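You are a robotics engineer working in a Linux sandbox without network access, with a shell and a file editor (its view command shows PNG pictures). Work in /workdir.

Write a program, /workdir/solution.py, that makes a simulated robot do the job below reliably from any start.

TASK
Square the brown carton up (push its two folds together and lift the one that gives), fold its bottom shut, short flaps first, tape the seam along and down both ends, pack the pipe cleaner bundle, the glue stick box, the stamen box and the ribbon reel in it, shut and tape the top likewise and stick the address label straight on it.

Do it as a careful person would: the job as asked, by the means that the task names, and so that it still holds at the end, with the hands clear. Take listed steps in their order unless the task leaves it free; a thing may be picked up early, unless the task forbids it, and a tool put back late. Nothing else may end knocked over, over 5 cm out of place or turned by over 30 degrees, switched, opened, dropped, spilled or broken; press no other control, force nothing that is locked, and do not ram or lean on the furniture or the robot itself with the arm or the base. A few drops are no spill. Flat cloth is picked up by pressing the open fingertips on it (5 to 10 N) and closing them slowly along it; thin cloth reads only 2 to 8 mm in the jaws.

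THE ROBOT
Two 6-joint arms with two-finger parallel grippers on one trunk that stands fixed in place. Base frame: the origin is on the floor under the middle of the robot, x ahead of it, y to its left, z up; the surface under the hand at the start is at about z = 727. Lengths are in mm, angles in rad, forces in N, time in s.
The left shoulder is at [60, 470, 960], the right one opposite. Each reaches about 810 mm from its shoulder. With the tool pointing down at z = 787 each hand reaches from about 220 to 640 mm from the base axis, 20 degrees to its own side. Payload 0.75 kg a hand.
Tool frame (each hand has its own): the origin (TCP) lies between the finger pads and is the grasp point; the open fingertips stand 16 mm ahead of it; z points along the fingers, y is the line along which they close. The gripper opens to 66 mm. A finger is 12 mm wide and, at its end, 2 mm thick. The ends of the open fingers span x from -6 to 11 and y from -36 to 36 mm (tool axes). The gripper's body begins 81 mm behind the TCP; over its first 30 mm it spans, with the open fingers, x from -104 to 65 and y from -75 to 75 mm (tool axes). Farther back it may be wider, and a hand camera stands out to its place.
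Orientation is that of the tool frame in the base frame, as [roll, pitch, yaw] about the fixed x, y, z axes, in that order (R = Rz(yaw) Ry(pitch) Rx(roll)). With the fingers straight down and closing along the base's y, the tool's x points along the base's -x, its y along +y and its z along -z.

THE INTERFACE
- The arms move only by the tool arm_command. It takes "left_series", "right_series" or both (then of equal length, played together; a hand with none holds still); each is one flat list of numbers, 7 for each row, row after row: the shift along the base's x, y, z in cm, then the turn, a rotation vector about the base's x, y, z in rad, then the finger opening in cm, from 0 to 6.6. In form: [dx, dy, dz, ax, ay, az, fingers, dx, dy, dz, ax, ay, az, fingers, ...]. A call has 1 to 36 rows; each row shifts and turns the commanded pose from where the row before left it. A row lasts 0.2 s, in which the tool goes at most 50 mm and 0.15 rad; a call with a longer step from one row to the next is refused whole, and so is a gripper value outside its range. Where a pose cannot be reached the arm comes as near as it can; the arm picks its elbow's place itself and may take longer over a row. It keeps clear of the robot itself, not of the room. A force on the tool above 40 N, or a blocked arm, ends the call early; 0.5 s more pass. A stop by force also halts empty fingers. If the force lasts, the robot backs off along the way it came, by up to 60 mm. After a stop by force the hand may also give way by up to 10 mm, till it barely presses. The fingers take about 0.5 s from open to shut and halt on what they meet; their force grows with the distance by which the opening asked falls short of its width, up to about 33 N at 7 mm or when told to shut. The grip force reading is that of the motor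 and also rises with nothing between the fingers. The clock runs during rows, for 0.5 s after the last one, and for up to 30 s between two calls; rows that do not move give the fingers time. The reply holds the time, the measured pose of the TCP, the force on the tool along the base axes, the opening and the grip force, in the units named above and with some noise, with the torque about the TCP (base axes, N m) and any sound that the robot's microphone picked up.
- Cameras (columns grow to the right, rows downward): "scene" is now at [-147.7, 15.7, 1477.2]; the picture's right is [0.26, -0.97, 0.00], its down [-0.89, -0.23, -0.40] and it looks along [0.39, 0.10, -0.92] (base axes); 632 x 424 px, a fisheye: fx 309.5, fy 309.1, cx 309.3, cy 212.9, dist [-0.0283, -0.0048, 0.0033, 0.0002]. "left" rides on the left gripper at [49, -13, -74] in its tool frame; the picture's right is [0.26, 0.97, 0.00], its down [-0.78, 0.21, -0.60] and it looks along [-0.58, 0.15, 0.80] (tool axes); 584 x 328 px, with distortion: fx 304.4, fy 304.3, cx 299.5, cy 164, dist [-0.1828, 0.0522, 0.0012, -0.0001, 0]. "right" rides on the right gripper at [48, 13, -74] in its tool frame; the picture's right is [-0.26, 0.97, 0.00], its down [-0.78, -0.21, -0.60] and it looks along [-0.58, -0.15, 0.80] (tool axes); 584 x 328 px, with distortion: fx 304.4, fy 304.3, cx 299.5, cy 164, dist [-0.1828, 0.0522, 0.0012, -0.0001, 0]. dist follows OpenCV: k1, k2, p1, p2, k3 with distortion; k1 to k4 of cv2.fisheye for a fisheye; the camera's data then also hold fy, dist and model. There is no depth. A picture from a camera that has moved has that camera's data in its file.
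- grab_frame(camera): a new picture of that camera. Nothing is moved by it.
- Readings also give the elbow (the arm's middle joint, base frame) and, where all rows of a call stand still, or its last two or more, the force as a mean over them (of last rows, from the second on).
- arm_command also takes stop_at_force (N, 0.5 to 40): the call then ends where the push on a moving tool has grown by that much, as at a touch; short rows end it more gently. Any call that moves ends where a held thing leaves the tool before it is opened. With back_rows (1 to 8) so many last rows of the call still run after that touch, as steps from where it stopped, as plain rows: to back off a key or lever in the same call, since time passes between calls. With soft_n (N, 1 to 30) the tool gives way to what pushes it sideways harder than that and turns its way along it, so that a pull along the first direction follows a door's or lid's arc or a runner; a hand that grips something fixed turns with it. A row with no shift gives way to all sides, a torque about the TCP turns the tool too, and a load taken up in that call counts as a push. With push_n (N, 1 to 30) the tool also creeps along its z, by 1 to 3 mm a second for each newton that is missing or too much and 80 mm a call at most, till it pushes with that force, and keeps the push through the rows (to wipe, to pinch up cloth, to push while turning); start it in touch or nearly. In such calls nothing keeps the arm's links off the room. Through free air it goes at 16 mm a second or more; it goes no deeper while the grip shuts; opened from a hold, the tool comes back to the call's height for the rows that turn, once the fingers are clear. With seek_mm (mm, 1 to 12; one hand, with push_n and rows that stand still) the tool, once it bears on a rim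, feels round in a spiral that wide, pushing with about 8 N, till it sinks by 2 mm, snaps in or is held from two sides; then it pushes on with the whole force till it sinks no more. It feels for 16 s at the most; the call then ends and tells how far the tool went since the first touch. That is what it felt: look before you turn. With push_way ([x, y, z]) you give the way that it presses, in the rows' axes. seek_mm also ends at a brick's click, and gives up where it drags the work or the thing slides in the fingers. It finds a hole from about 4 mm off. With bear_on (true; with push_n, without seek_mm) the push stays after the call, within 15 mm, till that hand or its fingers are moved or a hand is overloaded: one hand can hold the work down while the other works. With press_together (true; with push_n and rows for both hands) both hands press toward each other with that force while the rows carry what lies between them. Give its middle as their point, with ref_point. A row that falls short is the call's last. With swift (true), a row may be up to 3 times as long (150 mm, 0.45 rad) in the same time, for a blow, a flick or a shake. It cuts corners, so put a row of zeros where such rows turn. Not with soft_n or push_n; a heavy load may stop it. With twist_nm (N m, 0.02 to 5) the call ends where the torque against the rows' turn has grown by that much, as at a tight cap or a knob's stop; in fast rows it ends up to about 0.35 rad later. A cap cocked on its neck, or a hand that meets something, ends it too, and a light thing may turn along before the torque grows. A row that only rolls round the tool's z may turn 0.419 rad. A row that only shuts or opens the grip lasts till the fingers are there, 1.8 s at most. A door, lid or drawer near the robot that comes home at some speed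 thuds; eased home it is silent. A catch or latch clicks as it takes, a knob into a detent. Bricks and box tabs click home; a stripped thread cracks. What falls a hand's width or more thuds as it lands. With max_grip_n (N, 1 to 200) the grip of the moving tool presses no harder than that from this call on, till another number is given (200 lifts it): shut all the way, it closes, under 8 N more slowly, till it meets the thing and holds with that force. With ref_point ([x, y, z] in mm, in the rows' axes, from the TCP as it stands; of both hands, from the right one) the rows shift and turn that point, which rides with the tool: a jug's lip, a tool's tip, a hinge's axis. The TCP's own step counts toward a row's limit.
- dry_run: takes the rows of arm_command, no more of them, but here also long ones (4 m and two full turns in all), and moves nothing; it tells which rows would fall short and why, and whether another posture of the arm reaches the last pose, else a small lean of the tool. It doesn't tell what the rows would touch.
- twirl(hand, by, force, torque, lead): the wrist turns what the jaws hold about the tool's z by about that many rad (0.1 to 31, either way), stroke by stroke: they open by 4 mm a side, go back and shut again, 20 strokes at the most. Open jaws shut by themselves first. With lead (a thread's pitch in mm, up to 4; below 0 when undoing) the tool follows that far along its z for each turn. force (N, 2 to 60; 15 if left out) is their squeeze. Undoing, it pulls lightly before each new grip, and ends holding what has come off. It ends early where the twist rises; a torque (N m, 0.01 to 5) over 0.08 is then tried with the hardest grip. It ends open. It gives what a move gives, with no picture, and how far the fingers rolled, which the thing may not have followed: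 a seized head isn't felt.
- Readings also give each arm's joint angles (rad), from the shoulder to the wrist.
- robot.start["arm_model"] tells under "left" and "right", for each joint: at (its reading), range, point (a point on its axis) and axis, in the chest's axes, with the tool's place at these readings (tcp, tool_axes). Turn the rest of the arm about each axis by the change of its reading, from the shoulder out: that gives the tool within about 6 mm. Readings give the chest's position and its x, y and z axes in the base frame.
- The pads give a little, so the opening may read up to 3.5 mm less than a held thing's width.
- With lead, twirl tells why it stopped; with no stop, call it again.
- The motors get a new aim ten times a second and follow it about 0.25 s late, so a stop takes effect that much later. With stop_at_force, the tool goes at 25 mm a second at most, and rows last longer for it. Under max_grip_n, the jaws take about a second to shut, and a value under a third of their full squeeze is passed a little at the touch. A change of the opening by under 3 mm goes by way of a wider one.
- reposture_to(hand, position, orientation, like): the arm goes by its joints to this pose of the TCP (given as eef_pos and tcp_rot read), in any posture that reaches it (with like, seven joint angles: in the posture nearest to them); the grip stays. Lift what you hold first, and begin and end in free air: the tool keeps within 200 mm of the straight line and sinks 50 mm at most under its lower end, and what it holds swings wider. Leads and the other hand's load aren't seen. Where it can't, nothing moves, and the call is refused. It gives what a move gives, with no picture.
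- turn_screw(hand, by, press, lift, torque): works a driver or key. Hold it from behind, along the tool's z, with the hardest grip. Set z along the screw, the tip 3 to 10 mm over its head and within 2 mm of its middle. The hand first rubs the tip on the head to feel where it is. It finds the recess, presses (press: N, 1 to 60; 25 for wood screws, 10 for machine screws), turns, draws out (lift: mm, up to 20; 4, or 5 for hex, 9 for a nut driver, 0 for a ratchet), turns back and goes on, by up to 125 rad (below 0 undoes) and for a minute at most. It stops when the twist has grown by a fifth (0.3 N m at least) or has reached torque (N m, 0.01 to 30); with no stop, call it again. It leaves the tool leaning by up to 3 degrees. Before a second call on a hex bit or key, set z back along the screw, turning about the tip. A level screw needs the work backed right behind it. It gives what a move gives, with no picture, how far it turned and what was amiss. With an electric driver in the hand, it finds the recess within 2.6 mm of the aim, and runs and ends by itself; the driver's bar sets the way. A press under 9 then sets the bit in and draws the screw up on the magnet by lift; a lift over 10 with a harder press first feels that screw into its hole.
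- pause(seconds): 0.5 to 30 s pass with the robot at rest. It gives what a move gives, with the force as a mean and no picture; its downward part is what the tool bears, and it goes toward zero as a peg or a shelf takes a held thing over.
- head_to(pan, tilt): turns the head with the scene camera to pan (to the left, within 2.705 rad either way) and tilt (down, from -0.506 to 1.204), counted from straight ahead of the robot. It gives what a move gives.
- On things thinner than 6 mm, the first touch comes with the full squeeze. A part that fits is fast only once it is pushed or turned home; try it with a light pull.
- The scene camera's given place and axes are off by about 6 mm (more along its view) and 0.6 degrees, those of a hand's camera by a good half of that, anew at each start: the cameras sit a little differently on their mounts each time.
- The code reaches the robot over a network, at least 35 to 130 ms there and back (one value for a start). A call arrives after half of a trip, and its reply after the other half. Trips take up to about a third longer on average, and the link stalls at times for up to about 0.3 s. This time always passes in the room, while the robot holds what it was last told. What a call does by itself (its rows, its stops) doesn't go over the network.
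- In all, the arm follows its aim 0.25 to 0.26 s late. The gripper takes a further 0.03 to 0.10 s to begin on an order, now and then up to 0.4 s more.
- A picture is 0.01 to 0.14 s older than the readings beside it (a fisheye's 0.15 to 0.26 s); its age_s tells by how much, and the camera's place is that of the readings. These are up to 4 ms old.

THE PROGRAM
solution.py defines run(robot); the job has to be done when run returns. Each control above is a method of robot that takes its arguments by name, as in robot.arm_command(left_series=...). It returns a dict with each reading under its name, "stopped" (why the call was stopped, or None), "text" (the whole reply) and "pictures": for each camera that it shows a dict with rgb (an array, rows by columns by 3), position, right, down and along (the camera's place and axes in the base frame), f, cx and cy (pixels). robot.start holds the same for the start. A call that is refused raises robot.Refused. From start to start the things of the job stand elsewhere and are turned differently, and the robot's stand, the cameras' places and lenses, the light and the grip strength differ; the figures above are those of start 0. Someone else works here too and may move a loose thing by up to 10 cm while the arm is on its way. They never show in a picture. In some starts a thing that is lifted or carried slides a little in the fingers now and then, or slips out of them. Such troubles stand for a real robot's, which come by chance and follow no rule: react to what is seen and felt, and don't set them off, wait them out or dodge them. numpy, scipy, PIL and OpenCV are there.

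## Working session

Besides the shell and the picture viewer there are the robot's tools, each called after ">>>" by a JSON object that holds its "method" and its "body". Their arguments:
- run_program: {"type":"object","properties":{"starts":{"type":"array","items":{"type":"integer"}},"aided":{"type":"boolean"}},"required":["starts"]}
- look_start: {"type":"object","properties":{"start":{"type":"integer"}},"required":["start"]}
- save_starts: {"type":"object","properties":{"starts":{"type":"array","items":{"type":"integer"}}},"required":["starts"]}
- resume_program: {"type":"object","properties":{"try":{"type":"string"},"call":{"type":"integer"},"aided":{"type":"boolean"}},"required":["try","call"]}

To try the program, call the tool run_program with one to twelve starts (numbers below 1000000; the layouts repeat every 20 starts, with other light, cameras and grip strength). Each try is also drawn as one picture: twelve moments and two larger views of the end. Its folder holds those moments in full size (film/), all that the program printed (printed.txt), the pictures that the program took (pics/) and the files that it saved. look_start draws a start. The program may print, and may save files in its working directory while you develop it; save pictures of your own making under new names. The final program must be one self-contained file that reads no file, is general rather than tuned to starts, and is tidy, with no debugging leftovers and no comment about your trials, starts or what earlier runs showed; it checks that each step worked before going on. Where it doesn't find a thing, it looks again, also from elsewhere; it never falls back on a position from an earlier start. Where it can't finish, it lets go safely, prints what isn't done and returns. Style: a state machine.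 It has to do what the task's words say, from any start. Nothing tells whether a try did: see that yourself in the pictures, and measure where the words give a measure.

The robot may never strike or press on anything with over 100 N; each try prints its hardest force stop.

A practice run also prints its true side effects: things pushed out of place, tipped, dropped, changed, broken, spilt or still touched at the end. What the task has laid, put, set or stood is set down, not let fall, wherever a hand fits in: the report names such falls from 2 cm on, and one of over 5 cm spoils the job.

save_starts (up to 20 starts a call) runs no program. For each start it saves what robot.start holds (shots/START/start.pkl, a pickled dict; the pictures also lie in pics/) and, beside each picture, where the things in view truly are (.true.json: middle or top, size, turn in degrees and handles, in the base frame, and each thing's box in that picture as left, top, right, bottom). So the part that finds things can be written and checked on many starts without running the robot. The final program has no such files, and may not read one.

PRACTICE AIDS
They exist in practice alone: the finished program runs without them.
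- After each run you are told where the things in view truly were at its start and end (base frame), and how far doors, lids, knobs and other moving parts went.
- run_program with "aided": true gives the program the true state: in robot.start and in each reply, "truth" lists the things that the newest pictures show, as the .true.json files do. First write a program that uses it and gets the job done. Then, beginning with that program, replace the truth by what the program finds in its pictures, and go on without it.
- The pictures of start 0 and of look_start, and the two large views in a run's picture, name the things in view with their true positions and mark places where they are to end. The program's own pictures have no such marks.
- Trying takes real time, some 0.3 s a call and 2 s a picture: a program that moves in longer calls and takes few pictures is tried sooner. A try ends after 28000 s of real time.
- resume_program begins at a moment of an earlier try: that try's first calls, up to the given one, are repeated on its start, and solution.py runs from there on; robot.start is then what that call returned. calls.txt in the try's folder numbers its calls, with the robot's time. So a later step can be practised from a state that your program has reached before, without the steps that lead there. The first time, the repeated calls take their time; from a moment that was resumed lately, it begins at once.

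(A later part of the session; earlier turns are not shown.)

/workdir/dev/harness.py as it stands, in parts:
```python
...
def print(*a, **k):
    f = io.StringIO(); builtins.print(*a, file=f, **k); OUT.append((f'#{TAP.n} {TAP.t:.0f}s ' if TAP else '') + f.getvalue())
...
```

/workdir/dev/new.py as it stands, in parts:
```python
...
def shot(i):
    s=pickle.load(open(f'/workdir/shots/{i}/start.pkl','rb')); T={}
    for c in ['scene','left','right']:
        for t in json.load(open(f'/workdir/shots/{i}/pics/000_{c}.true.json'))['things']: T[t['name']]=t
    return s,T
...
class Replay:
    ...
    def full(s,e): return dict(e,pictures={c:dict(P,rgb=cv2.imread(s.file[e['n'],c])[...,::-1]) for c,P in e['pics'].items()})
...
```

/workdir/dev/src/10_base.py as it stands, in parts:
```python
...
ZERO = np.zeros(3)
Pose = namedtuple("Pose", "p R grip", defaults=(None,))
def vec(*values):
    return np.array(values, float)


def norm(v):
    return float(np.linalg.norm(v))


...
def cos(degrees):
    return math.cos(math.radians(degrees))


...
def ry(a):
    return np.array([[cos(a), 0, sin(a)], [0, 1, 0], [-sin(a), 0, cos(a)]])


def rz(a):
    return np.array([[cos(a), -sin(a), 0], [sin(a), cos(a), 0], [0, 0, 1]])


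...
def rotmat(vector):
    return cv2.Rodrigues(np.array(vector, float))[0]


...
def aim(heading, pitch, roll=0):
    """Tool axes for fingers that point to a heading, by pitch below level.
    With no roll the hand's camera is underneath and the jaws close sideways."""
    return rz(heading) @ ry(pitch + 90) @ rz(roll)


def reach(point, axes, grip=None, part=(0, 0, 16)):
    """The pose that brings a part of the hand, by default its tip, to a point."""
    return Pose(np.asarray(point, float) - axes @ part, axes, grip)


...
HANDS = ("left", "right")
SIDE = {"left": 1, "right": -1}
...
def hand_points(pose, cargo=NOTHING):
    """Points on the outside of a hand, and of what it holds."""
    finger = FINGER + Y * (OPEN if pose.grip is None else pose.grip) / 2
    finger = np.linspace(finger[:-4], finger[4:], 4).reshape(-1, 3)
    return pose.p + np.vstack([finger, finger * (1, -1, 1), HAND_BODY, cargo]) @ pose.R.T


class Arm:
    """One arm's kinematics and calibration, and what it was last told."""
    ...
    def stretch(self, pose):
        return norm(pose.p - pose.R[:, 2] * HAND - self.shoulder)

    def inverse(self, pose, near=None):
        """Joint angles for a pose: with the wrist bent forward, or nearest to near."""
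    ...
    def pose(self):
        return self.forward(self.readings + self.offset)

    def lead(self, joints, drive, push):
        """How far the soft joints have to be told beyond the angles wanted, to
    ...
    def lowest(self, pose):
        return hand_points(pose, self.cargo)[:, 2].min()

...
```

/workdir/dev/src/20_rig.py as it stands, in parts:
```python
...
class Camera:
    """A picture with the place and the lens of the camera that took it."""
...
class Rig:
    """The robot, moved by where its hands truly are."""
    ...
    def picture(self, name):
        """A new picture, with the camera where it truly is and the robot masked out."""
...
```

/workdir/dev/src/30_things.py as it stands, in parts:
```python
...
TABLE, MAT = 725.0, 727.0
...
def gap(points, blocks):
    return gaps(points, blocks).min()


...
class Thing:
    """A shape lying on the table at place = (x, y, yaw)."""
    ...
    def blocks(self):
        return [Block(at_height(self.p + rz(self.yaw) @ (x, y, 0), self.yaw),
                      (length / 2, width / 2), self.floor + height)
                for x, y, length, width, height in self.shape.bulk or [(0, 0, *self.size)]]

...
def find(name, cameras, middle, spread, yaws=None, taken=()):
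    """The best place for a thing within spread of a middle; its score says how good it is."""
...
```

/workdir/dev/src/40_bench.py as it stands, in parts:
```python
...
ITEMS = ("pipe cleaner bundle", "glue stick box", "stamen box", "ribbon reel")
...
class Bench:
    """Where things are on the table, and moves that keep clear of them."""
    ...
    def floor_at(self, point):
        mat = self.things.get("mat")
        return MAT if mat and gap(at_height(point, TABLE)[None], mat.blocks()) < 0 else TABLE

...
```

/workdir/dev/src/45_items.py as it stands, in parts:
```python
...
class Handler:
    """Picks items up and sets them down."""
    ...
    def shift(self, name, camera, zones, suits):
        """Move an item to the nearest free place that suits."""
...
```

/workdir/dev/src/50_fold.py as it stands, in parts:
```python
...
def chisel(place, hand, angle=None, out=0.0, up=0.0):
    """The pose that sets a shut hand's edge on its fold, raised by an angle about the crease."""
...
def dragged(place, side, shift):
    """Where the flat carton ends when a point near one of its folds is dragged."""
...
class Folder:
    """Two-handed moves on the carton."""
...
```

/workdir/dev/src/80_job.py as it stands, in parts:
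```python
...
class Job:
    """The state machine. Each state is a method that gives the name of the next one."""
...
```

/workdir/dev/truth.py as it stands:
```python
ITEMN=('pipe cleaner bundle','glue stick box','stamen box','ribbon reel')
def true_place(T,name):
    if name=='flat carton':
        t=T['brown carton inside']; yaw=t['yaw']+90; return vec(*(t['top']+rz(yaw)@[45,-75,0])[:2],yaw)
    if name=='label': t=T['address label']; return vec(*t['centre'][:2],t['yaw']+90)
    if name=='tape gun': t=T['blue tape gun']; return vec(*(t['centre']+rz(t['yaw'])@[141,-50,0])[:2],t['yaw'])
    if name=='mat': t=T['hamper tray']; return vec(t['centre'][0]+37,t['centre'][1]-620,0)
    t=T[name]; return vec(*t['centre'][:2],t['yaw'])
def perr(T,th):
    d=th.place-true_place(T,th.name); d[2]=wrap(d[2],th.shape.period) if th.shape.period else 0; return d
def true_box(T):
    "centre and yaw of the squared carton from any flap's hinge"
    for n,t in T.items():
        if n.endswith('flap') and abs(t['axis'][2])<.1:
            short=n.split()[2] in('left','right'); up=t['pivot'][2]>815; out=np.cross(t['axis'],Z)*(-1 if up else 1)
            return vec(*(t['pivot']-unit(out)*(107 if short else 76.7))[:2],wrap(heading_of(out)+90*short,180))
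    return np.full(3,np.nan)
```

```bash
cd /workdir/dev; cat > mock3.py <<'E'
# kinematic mock with perfect perception: reach, joint jumps, clearances
exec(open('/workdir/dev/new.py').read())
MATY={0:(353,-280),1:(453,-330),2:(353,-280),7:(403,-330),8:(453,-180),9:(353,-280),14:(403,-330),16:(453,-180)}
GUNX={0:531,1:618,2:529,4:578,5:529,7:598,8:609,9:509,13:617,14:604,12:669,16:609}
def world(i):
    s,T=shot(i); W={n:true_place(T,n) for n in ('flat carton','label')+ITEMN}
    if i in MATY: W['mat']=vec(*MATY[i],0)
    elif 'hamper tray' in T: W['mat']=true_place(T,'mat')
    else: m=find('mat',[Camera(s['pictures']['scene'])],(400,-230),(130,220),(0,0)).place; W['mat']=vec(round((m[0]-3)/50)*50+3,round((m[1]+30)/50)*50-30,0)
    W['tape gun']=vec(GUNX.get(i,W['mat'][0]+160),W['mat'][1]-352,10); return s,W
class Mock:
    class Refused(Exception): pass
    def __init__(s,i):
        s.start,s.W=world(i); s.st=dict(s.start,text='',stopped=None,pictures={}); s.rig=Rig(s); s.c={h:a.command for h,a in s.rig.arms.items()}; s.warn={}; s.calls=0; s.pics=0
    def low(s,k,v,lim):
        if v<lim: k=s.job.state+':'+k; s.warn[k]=min(s.warn.get(k,1e9),round(float(v),1))
    def arm_command(s,**k):
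        R={h:np.reshape(k.get(h+'_series',[]),(-1,7)) for h in HANDS}; n=max(map(len,R.values())); s.calls+=1
        for j in range(n):
            P={}
            for h,a in s.rig.arms.items():
                if len(R[h]):
                    r=R[h][j]; s.c[h]=Pose(s.c[h].p+r[:3]*10,rotmat(r[3:6])@s.c[h].R); q=a.inverse(s.c[h],a.readings); q=q-a.lead(q,0*q,ZERO)
                    s.low(h[0]+'jump',-abs(q-a.readings).max(),-.6); a.readings=q; s.st[h+'_grip_width']=r[6]*10
                P[h]=hand_points(a.pose()._replace(grip=s.st[h+'_grip_width']),s.job.rig.arms[h].cargo)
                if len(R[h]) and norm(s.job.rig.arms[h].push)<9: s.low(h[0]+'room',gap(P[h],s.job.bench.blocks('carton','flat carton')),4)
            s.low('hands',np.linalg.norm(P['left'][:,None]-P['right'],axis=2).min(),25)
        for h,a in s.job.rig.arms.items(): s.st[h+'_joint angles']=np.insert(a.inverse(a.goal,s.rig.arms[h].readings),2,0)
        s.st['t']+=.6+.2*n
        return dict(s.st)
    def pause(s,**k): return dict(s.st)
    head_to=pause
class FakeCam:
    def colour(s,n): return np.ones((9,9),np.float32)
    def project(s,p): return np.full(np.shape(p)[:-1]+(2,),4.)
def _pic(rig,name): rig.robot.pics+=1; return FakeCam()
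Rig.picture=_pic
def _spot(b,name,cams,search=None): p=b.rig.robot.W[name]; b.things[name]=Thing(name,p,b.floor_at(p) if name in ITEMS else TABLE); return True
Bench.spot=_spot; Bench.see_carton=lambda b,*a,**k:b.rig.picture('scene'); calibrate=lambda *a:{1:999}
Rig.touch_down=lambda r,p,f:dict.fromkeys(p,0)
def _w(rig,h):
    w=rig.reply[h+'_grip_width']; st=rig.robot.job.state
    return w or (30 if sys._getframe(1).f_code.co_name=='pick' or st in('make_room','pack') else 21.8 if 'gun' in st or 'tape' in st else 0 if 'label' in st else 2.5)
Rig.width=_w
_d=Folder.drag
def _drag(f,place,side,shift): _d(f,place,side,shift); m=f.rig.robot; m.W['flat carton']=dragged(place,side,shift); m.log.append(f"drag{side}{shift[:2].astype(int)}>{m.W['flat carton'].astype(int)}")
Folder.drag=_drag
_s=Handler.shift
def _shift(h,name,*a): _s(h,name,*a); m=h.rig.robot; m.W[name]=h.bench.things[name].place; m.log.append(f'{name[:4]}>{m.W[name].astype(int)}')
Handler.shift=_shift
if os.path.exists('/workdir/dev/mock_more.py'): exec(open('/workdir/dev/mock_more.py').read())
def one(i):
    m=Mock(i); m.log=[]; m.job=job=Job(m); t0=time.time()
    try:
        while job.state: job.state=getattr(job,job.state)()
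    except Trouble as e:
        import traceback; m.log.append(f'FAIL {job.state}: {e} '+'<'.join(f'{f.name}:{f.lineno}' for f in traceback.extract_tb(e.__traceback__)[:0:-1]))
    return ' '.join([f"{i}: t={m.st['t']:.0f} calls={m.calls} pics={m.pics} cpu={time.time()-t0:.0f}",*m.log,*(f'{k}={v}' for k,v in m.warn.items())])
if __name__=='__main__':
    import multiprocessing as mp
    for o in mp.Pool(2).imap(one,list(map(int,sys.argv[1:])) or range(20)): print(' '.join(o.split()))
E
OMP_NUM_THREADS=1 OPENBLAS_NUM_THREADS=1 python3 mock3.py
```

```text
0: t=224 calls=92 pics=29 cpu=6 pipe>[385 185 0] glue>[265 230 45] drag1[-40 140]>[ 330 -166 -17] drag-1[ 40 -60]>[ 350 -221 -8] drag-1[20 0]>[ 362 -220 -4] drag1[-20 0]>[ 350 -221 -1] drag1[-20 0]>[ 338 -221 2] FAIL fold_short_flaps: the right arm would run into a joint's stop move:131<fly:51<stand_by:108<fold_short_flaps:114 make_room:lroom=-17.1 stand_up:rjump=-3.2 stand_up:ljump=-3.4
1: t=215 calls=77 pics=27 cpu=5 pipe>[340 110 0] ribb>[265 -40 270] drag1[-120 80]>[ 412 -272 2] FAIL fold_long_flaps: the right arm would run into a joint's stop move:131<fold_long_flaps:187<fold_long_flaps:122 make_room:lroom=-17.0 make_room:rroom=-21.5 stand_up:ljump=-3.4 stand_up:rjump=-3.2
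2: t=94 calls=34 pics=23 cpu=7 pipe>[325 170 -45] glue>[265 290 0] FAIL make_room: there is no way to move the stamen box shift:97<_shift:49<make_room:88 make_room:lroom=-17.0
3: t=44 calls=10 pics=19 cpu=1 FAIL make_room: there is no way to move the glue stick box shift:97<_shift:49<make_room:88
4: t=57 calls=17 pics=20 cpu=1 drag-1[20 40]>[ 459 -140 22] FAIL make_room: the left arm would run into a joint's stop move:131<travel:175<fly:52<square:80<square:99
5: t=132 calls=47 pics=23 cpu=3 pipe>[310 200 0] drag1[-60 100]>[ 434 -208 4] FAIL stand_up: the left arm would run into a joint's stop move:131<carry:128<stand_up:110 make_room:lroom=-17.0
6: t=45 calls=10 pics=19 cpu=5 FAIL make_room: there is no way to move the pipe cleaner bundle shift:97<_shift:49<make_room:88
7: t=45 calls=10 pics=19 cpu=5 FAIL make_room: there is no way to move the pipe cleaner bundle shift:97<_shift:49<make_room:88
8: t=69 calls=23 pics=21 cpu=1 pipe>[295 80 180] FAIL make_room: the left arm would run into a joint's stop move:131<settle:181<square:88<square:99 make_room:lroom=-17.2
9: t=152 calls=56 pics=25 cpu=4 pipe>[460 170 180] glue>[295 215 180] drag-1[20 60]>[ 343 -220 3] FAIL stand_up: the left arm would run into a joint's stop move:131<carry:125<stand_up:110 make_room:lroom=-17.9
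10: t=4311 calls=2598 pics=388 cpu=185 pipe>[385 215 0] drag1[-80 60]>[ 417 -217 6] drag-1[20 0]>[ 429 -218 10] drag-1[-20 0]>[ 417 -217 6] drag-1[20 0]>[ 429 -218 10] drag-1[-20 0]>[ 417 -217 6] drag-1[20 0]>[ 429 -218 10] drag-1[-20 0]>[ 417 -217 6] drag-1[20 0]>[ 429 -218 10] drag-1[-20 0]>[ 417 -217 6] drag-1[20 0]>[ 429 -218 10] drag-1[-20 0]>[ 417 -217 6] drag-1[20 0]>[ 429 -218 10] drag-1[-20 0]>[ 417 -217 6] drag-1[20 0]>[ 429 -218 10] drag-1[-20 0]>[ 417 -217 6] drag-1[20 0]>[ 429 -218 10] drag-1[-20 0]>[ 417 -217 6] drag-1[20 0]>[ 429 -218 10] drag-1[-20 0]>[ 417 -217 6] drag-1[20 0]>[ 429 -218 10] drag-1[-20 0]>[ 417 -217 6] drag-1[20 0]>[ 429 -218 10] drag-1[-20 0]>[ 417 -217 6] drag-1[20 0]>[ 429 -218 10] drag-1[-20 0]>[ 417 -217 6] drag-1[20 0]>[ 429 -218 10] drag-1[-20 0]>[ 417 -217 6] drag-1[20 0]>[ 429 -218 10] drag-1[-20 0]>[ 417 -217 6] drag-1[20 0]>[ 429 -218 10] drag-1[-20 0]>[ 417 -217 6] drag-1[20 0]>[ 429 -218 10] drag-1[-20 0]>[ 417 -217 6] drag-1[20 0]>[ 429 -218 10] drag-1[-20 0]>[ 417 -217 6] drag-1[20 0]>[ 429 -218 9] drag-1[-20 0]>[ 417 -216 6] drag-1[20 0]>[ 429 -218 9] drag-1[-20 0]>[ 417 -216 6] drag-1[20 0]>[ 429 -218 9] drag-1[-20 0]>[ 417 -216 6] drag-1[20 0]>[ 429 -218 9] drag-1[-20 0]>[ 417 -216 6] drag-1[20 0]>[ 429 -218 9] drag-1[-20 0]>[ 417 -216 6] drag-1[20 0]>[ 429 -218 9] drag-1[-20 0]>[ 417 -216 6] drag-1[20 0]>[ 429 -218 9] drag-1[-20 0]>[ 417 -216 6] drag-1[20 0]>[ 429 -218 9] drag-1[-20 0]>[ 417 -216 6] drag-1[20 0]>[ 429 -218 9] drag-1[-20 0]>[ 417 -216 6] drag-1[20 0]>[ 429 -218 9] drag-1[-20 0]>[ 417 -216 6] drag-1[20 0]>[ 429 -218 9] drag-1[-20 0]>[ 417 -216 6] drag-1[20 0]>[ 429 -218 9] drag-1[-20 0]>[ 417 -216 6] drag-1[20 0]>[ 429 -218 9] drag-1[-20 0]>[ 417 -216 6] drag-1[20 0]>[ 429 -218 9] drag-1[-20 0]>[ 417 -216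 6] drag-1[20 0]>[ 429 -218 9] drag-1[-20 0]>[ 417 -216 6] drag-1[20 0]>[ 429 -218 9] drag-1[-20 0]>[ 417 -216 6] drag-1[20 0]>[ 429 -218 9] drag-1[-20 0]>[ 418 -216 6] drag-1[20 0]>[ 429 -218 9] drag-1[-20 0]>[ 418 -216 6] drag-1[20 0]>[ 430 -218 9] drag-1[-20 0]>[ 418 -216 6] drag-1[20 0]>[ 430 -218 9] drag-1[-20 0]>[ 418 -216 6] drag-1[20 0]>[ 430 -218 9] drag-1[-20 0]>[ 418 -216 6] drag-1[20 0]>[ 430 -218 9] drag-1[-20 0]>[ 418 -216 6] drag-1[20 0]>[ 430 -218 9] drag-1[-20 0]>[ 418 -216 6] drag-1[20 0]>[ 430 -218 9] drag-1[-20 0]>[ 418 -216 6] drag-1[20 0]>[ 430 -218 9] drag-1[-20 0]>[ 418 -216 6] drag-1[20 0]>[ 430 -218 9] drag-1[-20 0]>[ 418 -216 6] drag-1[20 0]>[ 430 -218 9] drag-1[-20 0]>[ 418 -216 6] drag-1[20 0]>[ 430 -218 9] drag-1[-20 0]>[ 418 -216 6] drag-1[20 0]>[ 430 -218 9] drag-1[-20 0]>[ 418 -216 6] drag-1[20 0]>[ 430 -218 9] drag-1[-20 0]>[ 418 -216 6] drag-1[20 0]>[ 430 -218 9] drag-1[-20 0]>[ 418 -216 6] drag-1[20 0]>[ 430 -218 9] drag-1[-20 0]>[ 418 -216 6] drag-1[20 0]>[ 430 -218 9] drag-1[-20 0]>[ 418 -216 6] drag-1[20 0]>[ 430 -218 9] drag-1[-20 0]>[ 418 -216 6] drag-1[20 0]>[ 430 -218 9] drag-1[-20 0]>[ 418 -216 6] drag-1[20 0]>[ 430 -218 9] drag-1[-20 0]>[ 418 -216 6] drag-1[20 0]>[ 430 -218 9] drag-1[-20 0]>[ 418 -216 6] drag-1[20 0]>[ 430 -218 9] drag-1[-20 0]>[ 418 -216 6] drag-1[20 0]>[ 430 -218 9] drag-1[-20 0]>[ 418 -216 6] drag-1[20 0]>[ 430 -218 9] drag-1[-20 0]>[ 418 -216 6] drag-1[20 0]>[ 430 -218 9] drag-1[-20 0]>[ 418 -216 6] drag-1[20 0]>[ 430 -218 9] drag-1[-20 0]>[ 418 -216 6] drag-1[20 0]>[ 430 -218 9] drag-1[-20 0]>[ 418 -216 6] drag-1[20 0]>[ 430 -218 9] drag-1[-20 0]>[ 418 -216 6] drag-1[20 0]>[ 430 -218 9] drag-1[-20 0]>[ 418 -216 6] drag-1[20 0]>[ 430 -218 9] drag-1[-20 0]>[ 418 -216 6] drag-1[20 0]>[ 430 -218 9] drag-1[-20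 0]>[ 418 -216 6] drag-1[20 0]>[ 430 -218 9] drag-1[-20 0]>[ 418 -216 6] drag-1[20 0]>[ 430 -218 9] drag-1[-20 0]>[ 418 -216 6] drag-1[20 0]>[ 430 -218 9] drag-1[-20 0]>[ 418 -216 6] drag-1[20 0]>[ 430 -218 9] drag-1[-20 0]>[ 418 -216 6] drag-1[20 0]>[ 430 -218 9] drag-1[-20 0]>[ 418 -216 6] drag-1[20 0]>[ 430 -218 9] drag-1[-20 0]>[ 418 -216 6] drag-1[20 0]>[ 430 -218 9] drag-1[-20 0]>[ 418 -216 6] drag-1[20 0]>[ 430 -218 9] drag-1[-20 0]>[ 418 -216 6] drag-1[20 0]>[ 430 -218 9] drag-1[-20 0]>[ 418 -216 6] drag-1[20 0]>[ 430 -218 9] drag-1[-20 0]>[ 418 -216 6] drag-1[20 0]>[ 430 -218 9] drag-1[-20 0]>[ 418 -216 6] drag-1[20 0]>[ 430 -218 9] drag-1[-20 0]>[ 418 -216 6] drag-1[20 0]>[ 430 -218 9] drag-1[-20 0]>[ 418 -216 6] drag-1[20 0]>[ 430 -218 9] drag-1[-20 0]>[ 418 -216 6] drag-1[20 0]>[ 430 -218 9] drag-1[-20 0]>[ 418 -216 6] drag-1[20 0]>[ 430 -218 9] drag-1[-20 0]>[ 418 -216 6] drag-1[20 0]>[ 430 -218 9] drag-1[-20 0]>[ 418 -216 6] drag-1[20 0]>[ 430 -218 9] drag-1[-20 0]>[ 418 -216 6] drag-1[20 0]>[ 430 -218 9] drag-1[-20 0]>[ 418 -216 6] drag-1[20 0]>[ 430 -218 9] drag-1[-20 0]>[ 418 -216 6] drag-1[20 0]>[ 430 -218 9] drag-1[-20 0]>[ 418 -216 6] drag-1[20 0]>[ 430 -218 9] drag-1[-20 0]>[ 418 -216 6] drag-1[20 0]>[ 430 -218 9] drag-1[-20 0]>[ 418 -216 6] drag-1[20 0]>[ 430 -218 9] drag-1[-20 0]>[ 418 -216 6] drag-1[20 0]>[ 430 -218 9] drag-1[-20 0]>[ 418 -216 6] drag-1[20 0]>[ 430 -218 9] drag-1[-20 0]>[ 418 -216 6] drag-1[20 0]>[ 430 -218 9] drag-1[-20 0]>[ 418 -216 6] drag-1[20 0]>[ 430 -218 9] drag-1[-20 0]>[ 418 -216 6] drag-1[20 0]>[ 430 -218 9] drag-1[-20 0]>[ 418 -216 6] drag-1[20 0]>[ 430 -218 9] drag-1[-20 0]>[ 418 -216 6] drag-1[20 0]>[ 430 -218 9] drag-1[-20 0]>[ 418 -216 6] drag-1[20 0]>[ 430 -218 9] drag-1[-20 0]>[ 418 -216 6] drag-1[20 0]>[ 430 -218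 9] drag-1[-20 0]>[ 418 -216 6] drag-1[20 0]>[ 430 -218 9] drag-1[-20 0]>[ 418 -216 6] drag-1[20 0]>[ 430 -218 9] drag-1[-20 0]>[ 418 -216 6] drag-1[20 0]>[ 430 -218 9] drag-1[-20 0]>[ 418 -216 6] drag-1[20 0]>[ 430 -218 9] drag-1[-20 0]>[ 418 -216 6] drag-1[20 0]>[ 430 -218 9] drag-1[-20 0]>[ 418 -216 6] drag-1[20 0]>[ 430 -217 9] drag-1[-20 0]>[ 418 -216 6] drag-1[20 0]>[ 430 -217 9] drag-1[-20 0]>[ 418 -216 6] drag-1[20 0]>[ 430 -217 9] drag-1[-20 0]>[ 418 -216 6] drag-1[20 0]>[ 430 -217 9] drag-1[-20 0]>[ 418 -216 6] drag-1[20 0]>[ 430 -217 9] drag-1[-20 0]>[ 418 -216 6] drag-1[20 0]>[ 430 -217 9] drag-1[-20 0]>[ 418 -216 6] drag-1[20 0]>[ 430 -217 9] drag-1[-20 0]>[ 418 -216 6] drag-1[20 0]>[ 430 -217 9] drag-1[-20 0]>[ 418 -216 6] drag-1[20 0]>[ 430 -217 9] drag-1[-20 0]>[ 418 -216 6] drag-1[20 0]>[ 430 -217 9] drag-1[-20 0]>[ 418 -216 6] drag-1[20 0]>[ 430 -217 9] drag-1[-20 0]>[ 418 -216 6] drag-1[20 0]>[ 430 -217 9] drag-1[-20 0]>[ 418 -216 6] drag-1[20 0]>[ 430 -217 9] drag-1[-20 0]>[ 418 -216 6] drag-1[20 0]>[ 430 -217 9] drag-1[-20 0]>[ 418 -216 6] drag-1[20 0]>[ 430 -217 9] drag-1[-20 0]>[ 418 -216 6] drag-1[20 0]>[ 430 -217 9] drag-1[-20 0]>[ 418 -216 6] drag-1[20 0]>[ 430 -217 9] drag-1[-20 0]>[ 418 -216 6] drag-1[20 0]>[ 430 -217 9] drag-1[-20 0]>[ 418 -216 6] drag-1[20 0]>[ 430 -217 9] drag-1[-20 0]>[ 418 -216 6] drag-1[20 0]>[ 430 -217 9] drag-1[-20 0]>[ 419 -216 6] drag-1[20 0]>[ 430 -217 9] drag-1[-20 0]>[ 419 -216 6] drag-1[20 0]>[ 430 -217 9] drag-1[-20 0]>[ 419 -216 6] drag-1[20 0]>[ 431 -217 9] drag-1[-20 0]>[ 419 -216 6] drag-1[20 0]>[ 431 -217 9] drag-1[-20 0]>[ 419 -216 6] drag-1[20 0]>[ 431 -217 9] drag-1[-20 0]>[ 419 -216 6] drag-1[20 0]>[ 431 -217 9] drag-1[-20 0]>[ 419 -216 6] drag-1[20 0]>[ 431 -217 9] drag-1[-20 0]>[ 419 -216 6] drag-1[20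 0]>[ 431 -217 9] drag-1[-20 0]>[ 419 -216 6] drag-1[20 0]>[ 431 -217 9] drag-1[-20 0]>[ 419 -216 6] drag-1[20 0]>[ 431 -217 9] drag-1[-20 0]>[ 419 -216 6] drag-1[20 0]>[ 431 -217 9] drag-1[-20 0]>[ 419 -216 5] drag-1[20 0]>[ 431 -217 9] drag-1[-20 0]>[ 419 -216 5] drag-1[20 0]>[ 431 -217 9] drag-1[-20 0]>[ 419 -216 5] drag-1[20 0]>[ 431 -217 9] drag-1[-20 0]>[ 419 -216 5] drag-1[20 0]>[ 431 -217 9] drag-1[-20 0]>[ 419 -216 5] drag-1[20 0]>[ 431 -217 9] drag-1[-20 0]>[ 419 -216 5] drag-1[20 0]>[ 431 -217 9] drag-1[-20 0]>[ 419 -216 5] drag-1[20 0]>[ 431 -217 9] drag-1[-20 0]>[ 419 -216 5] drag-1[20 0]>[ 431 -217 9] drag-1[-20 0]>[ 419 -216 5] drag-1[20 0]>[ 431 -217 9] drag-1[-20 0]>[ 419 -216 5] drag-1[20 0]>[ 431 -217 9] drag-1[-20 0]>[ 419 -216 5] drag-1[20 0]>[ 431 -217 9] drag-1[-20 0]>[ 419 -216 5] drag-1[20 0]>[ 431 -217 9] drag-1[-20 0]>[ 419 -216 5] drag-1[20 0]>[ 431 -217 9] drag-1[-20 0]>[ 419 -216 5] drag-1[20 0]>[ 431 -217 9] drag-1[-20 0]>[ 419 -216 5] drag-1[20 0]>[ 431 -217 9] drag-1[-20 0]>[ 419 -216 5] drag-1[20 0]>[ 431 -217 9] drag-1[-20 0]>[ 419 -216 5] drag-1[20 0]>[ 431 -217 9] drag-1[-20 0]>[ 419 -216 5] drag-1[20 0]>[ 431 -217 9] drag-1[-20 0]>[ 419 -216 5] drag-1[20 0]>[ 431 -217 9] drag-1[-20 0]>[ 419 -216 5] drag-1[20 0]>[ 431 -217 9] drag-1[-20 0]>[ 419 -216 5] drag-1[20 0]>[ 431 -217 9] drag-1[-20 0]>[ 419 -216 5] drag-1[20 0]>[ 431 -217 9] drag-1[-20 0]>[ 419 -216 5] drag-1[20 0]>[ 431 -217 9] drag-1[-20 0]>[ 419 -216 5] drag-1[20 0]>[ 431 -217 9] drag-1[-20 0]>[ 419 -216 5] drag-1[20 0]>[ 431 -217 9] drag-1[-20 0]>[ 419 -216 5] drag-1[20 0]>[ 431 -217 9] drag-1[-20 0]>[ 419 -216 5] drag-1[20 0]>[ 431 -217 9] drag-1[-20 0]>[ 419 -216 5] drag-1[20 0]>[ 431 -217 9] drag-1[-20 0]>[ 419 -216 5] drag-1[20 0]>[ 431 -217 9] drag-1[-20 0]>[ 419 -216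 5] drag-1[20 0]>[ 431 -217 9] drag-1[-20 0]>[ 419 -216 5] drag-1[20 0]>[ 431 -217 9] drag-1[-20 0]>[ 419 -216 5] drag-1[20 0]>[ 431 -217 9] drag-1[-20 0]>[ 419 -216 5] drag-1[20 0]>[ 431 -217 9] drag-1[-20 0]>[ 419 -216 5] drag-1[20 0]>[ 431 -217 9] drag-1[-20 0]>[ 419 -216 5] drag-1[20 0]>[ 431 -217 9] drag-1[-20 0]>[ 419 -216 5] drag-1[20 0]>[ 431 -217 9] drag-1[-20 0]>[ 419 -216 5] drag-1[20 0]>[ 431 -217 9] drag-1[-20 0]>[ 419 -216 5] drag-1[20 0]>[ 431 -217 9] drag-1[-20 0]>[ 419 -216 5] drag-1[20 0]>[ 431 -217 9] drag-1[-20 0]>[ 419 -216 5] drag-1[20 0]>[ 431 -217 9] drag-1[-20 0]>[ 419 -216 5] drag-1[20 0]>[ 431 -217 9] drag-1[-20 0]>[ 419 -216 5] drag-1[20 0]>[ 431 -217 9] drag-1[-20 0]>[ 419 -216 5] drag-1[20 0]>[ 431 -217 9] drag-1[-20 0]>[ 419 -216 5] drag-1[20 0]>[ 431 -217 9] drag-1[-20 0]>[ 419 -216 5] drag-1[20 0]>[ 431 -217 9] drag-1[-20 0]>[ 419 -216 5] drag-1[20 0]>[ 431 -217 9] drag-1[-20 0]>[ 419 -216 5] drag-1[20 0]>[ 431 -217 9] drag-1[-20 0]>[ 419 -216 5] drag-1[20 0]>[ 431 -217 9] drag-1[-20 0]>[ 419 -216 5] drag-1[20 0]>[ 431 -217 9] drag-1[-20 0]>[ 419 -216 5] drag1[-20 0]>[ 407 -215 9] drag1[-40 -20]>[ 385 -231 16] FAIL make_room: the left arm would run into a joint's stop move:131<square:98<square:99 make_room:lroom=-16.8
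11: t=139 calls=47 pics=23 cpu=3 pipe>[265 170 90] drag-1[ 0 60]>[ 440 -102 26] FAIL stand_up: the right arm would run into a joint's stop move:131<carry:127<stand_up:110 make_room:lroom=-17.9 make_room:rroom=3.7
12: t=44 calls=10 pics=19 cpu=1 FAIL make_room: there is no way to move the ribbon reel shift:97<_shift:49<make_room:88
13: t=131 calls=46 pics=23 cpu=3 pipe>[280 35 -45] drag1[-40 60]>[ 474 -220 2] FAIL stand_up: the left arm would run into a joint's stop move:131<carry:128<stand_up:110 make_room:lroom=-16.7
14: t=129 calls=47 pics=23 cpu=3 pipe>[400 125 225] drag-1[20 40]>[ 351 -291 -7] FAIL stand_up: the left arm would run into a joint's stop move:131<carry:128<stand_up:110 make_room:rroom=-17.2 make_room:lroom=2.0
15: t=106 calls=35 pics=21 cpu=2 drag-1[-60 20]>[ 346 -251 0] FAIL stand_up: the left arm would run into a joint's stop move:131<carry:128<stand_up:110 make_room:lroom=-3.7
16: t=128 calls=47 pics=23 cpu=3 pipe>[505 260 0] drag-1[20 60]>[ 443 -120 3] FAIL stand_up: the left arm would run into a joint's stop move:131<carry:128<stand_up:110 make_room:lroom=-17.2
17: t=127 calls=44 pics=23 cpu=3 pipe>[280 125 45] drag1[-40 40]>[ 408 -289 6] FAIL stand_up: the left arm would run into a joint's stop move:131<carry:125<stand_up:110 make_room:rroom=-17.4 make_room:lroom=2.2
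18: t=159 calls=59 pics=25 cpu=4 pipe>[280 95 45] stam>[265 -25 0] drag1[-40 40]>[ 350 -310 -4] FAIL stand_up: the left arm would run into a joint's stop move:131<carry:128<stand_up:110 make_room:rroom=-17.4 make_room:lroom=-16.6
19: t=126 calls=47 pics=23 cpu=3 pipe>[325 200 180] drag-1[-40 0]>[ 358 -204 -2] FAIL stand_up: the left arm would run into a joint's stop move:131<carry:128<stand_up:110 make_room:lroom=-16.6
```

```bash
cd /workdir/dev; cat > t3.py <<'E'
exec(open('/workdir/dev/new.py').read())
arms={h:Arm(h,vec(60,470*SIDE[h],960)) for h in HANDS}
def path(h,c0,y0,c1,y1,r0,r1,pf,off=0):
    a=arms[h]; q=None; Q=[]; S=0; low=1e9
    for k in np.linspace(0,1,37):
        roll=r0+k*(r1-r0); F=rz(y0+k*(y1-y0))@ry(roll); P=reach(c0+k*(c1-c0)+F[:,1]*SIDE[h]*112+Z*(60 if 0<k<1 else 0),F@aim(-90*SIDE[h],pf(roll),off))
        q=a.inverse(P,q); Q.append(q); S=max(S,a.stretch(P)); low=min(low,a.lowest(P))
    Q=np.degrees(np.unwrap(Q,axis=0))[:,3:]; return f'{h[0]} min{Q.min(0).round()} max{Q.max(0).round()} S{S:.0f} low{low:.0f}'
W=vec(360,-200,853)
for nm,r0,r1,pf in (('-45..45',-45,45,lambda r:42*cos(r)),('-20..70',-20,70,lambda r:45*cos(r)),('0..90',0,90,lambda r:45*cos(r)),('-30..60 c',-30,60,lambda r:45),('-45..45 c',-45,45,lambda r:52)):
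  for c0,y0 in ((vec(340,-260,807),-10),(vec(440,-100,807),24),(vec(450,-150,807),0)):
    try: print(nm,y0,*[path(h,c0,y0,W,10,r0,r1,pf) for h in HANDS])
    except Trouble as e: print(nm,e)
for yaw in (0,10):
  for nm,pf in (('cos',lambda r:42*cos(r)),('cos3',lambda r:42*cos(r)**3)):
    print('turn',yaw,nm,*[path(h,W,yaw,W-Z*73,yaw,0,180,pf) for h in HANDS])
for pl in ((459,-140,22),(440,-170,24),(385,-231,16),(400,-280,0),(340,-280,-20)):
    print(pl,[np.degrees(arms['left'].inverse(chisel(vec(*pl),'left',a)))[3:].round() for a in (0,30,55)],np.degrees(arms['right'].inverse(chisel(vec(*pl),'right')))[3:].round())
E
python3 t3.py 2>&1 | sed 's/array//g;s/\. / /g;s/  */ /g' | cut -c1-200
```

```text
-45..45 -10 l min[127 -50 3.] max[303 28 177.] S524 low770 r min[ 82 -97 5.] max[259 71 179.] S428 low770
-45..45 24 l min[-158 -50 102.] max[-83 44 120.] S486 low770 r min[ 82 -98 0.] max[259 70 170.] S444 low770
-45..45 0 l min[128 -50 6.] max[303 36 179.] S508 low770 r min[ 94 -97 2.] max[271 63 177.] S428 low770
-20..70 -10 l min[ 40 22 -100.] max[125 59 -56.] S558 low783 r min[ 93 -103 18.] max[254 49 169.] S419 low783
-20..70 24 l min[-150 3 -78.] max[125 59 130.] S472 low783 r min[ 44 60 -150.] max[ 63 104 -77.] S487 low783
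-20..70 0 l min[ 47 21 -124.] max[125 59 -62.] S531 low783 r min[ 49 45 -165.] max[ 87 103 -77.] S443 low783
0..90 -10 l min[ 41 45 -76.] max[151 62 -54.] S581 low778 r min[ 49 50 -151.] max[ 73 101 -65.] S388 low778
0..90 24 l min[ 55 11 -100.] max[151 62 -64.] S457 low778 r min[ 44 72 -121.] max[ 73 105 -64.] S521 low778
0..90 0 l min[ 48 40 -85.] max[151 62 -61.] S546 low778 r min[ 51 53 -127.] max[ 73 102 -64.] S452 low778
-30..60 c -10 l min[ 37 11 -109.] max[ 78 69 -40.] S555 low781 r min[ 108 -109 3.] max[265 50 149.] S478 low781
-30..60 c 24 l min[-122 6 -58.] max[78 68 98.] S546 low781 r min[ 41 53 -166.] max[ 72 110 -77.] S481 low781
-30..60 c 0 l min[ 46 12 -152.] max[103 69 -41.] S546 low781 r min[ 102 -109 18.] max[265 41 175.] S478 low781
-45..45 c -10 l min[-108 7 -49.] max[62 68 54.] S562 low775 r min[ 97 -101 2.] max[270 61 175.] S464 low775
-45..45 c 24 l min[-100 19 -43.] max[62 67 71.] S555 low775 r min[ 95 -102 1.] max[263 44 163.] S469 low775
-45..45 c 0 l min[-153 4 -55.] max[62 68 99.] S559 low775 r min[ 102 -101 6.] max[275 40 178.] S466 low775
turn 0 cos l min[ 51 13 -81.] max[162 64 92.] S532 low776 r min[ 52 52 -136.] max[99 95 35.] S377 low776
turn 0 cos3 l min[ 51 18 -86.] max[144 62 90.] S517 low776 r min[ 54 52 -136.] max[89 93 34.] S352 low776
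turn 10 cos l min[ -17 -45 -286.] max[179 60 -57.] S494 low776 r min[ 47 58 -135.] max[ 87 101 37.] S427 low776
turn 10 cos3 l min[ 49 7 -99.] max[173 60 98.] S488 low776 r min[ 49 58 -135.] max[79 98 36.] S403 low776
(459, -140, 22) [([-176., 3., -93.]), ([-170., 6., -99.]), ([-154., 6., -114.])] [ 30 64 -30.]
(440, -170, 24) [([ -92., 5., -172.]), ([-116., 8., -148.]), ([-109., 9., -156.])] [ 30 64 -35.]
(385, -231, 16) [([-33., 5., 126.]), ([ -87., 4., -179.]), ([-82., 6., 176.])] [ 34 52 -45.]
(400, -280, 0) [([32., 23., 44.]), ([48., 20., 31.]), ([46., 20., 37.])] [ 40 45 -48.]
(340, -280, -20) [([39., 42., 22.]), ([53., 41., 14.]), ([57., 41., 18.])] [ 73 29 -74.]
```

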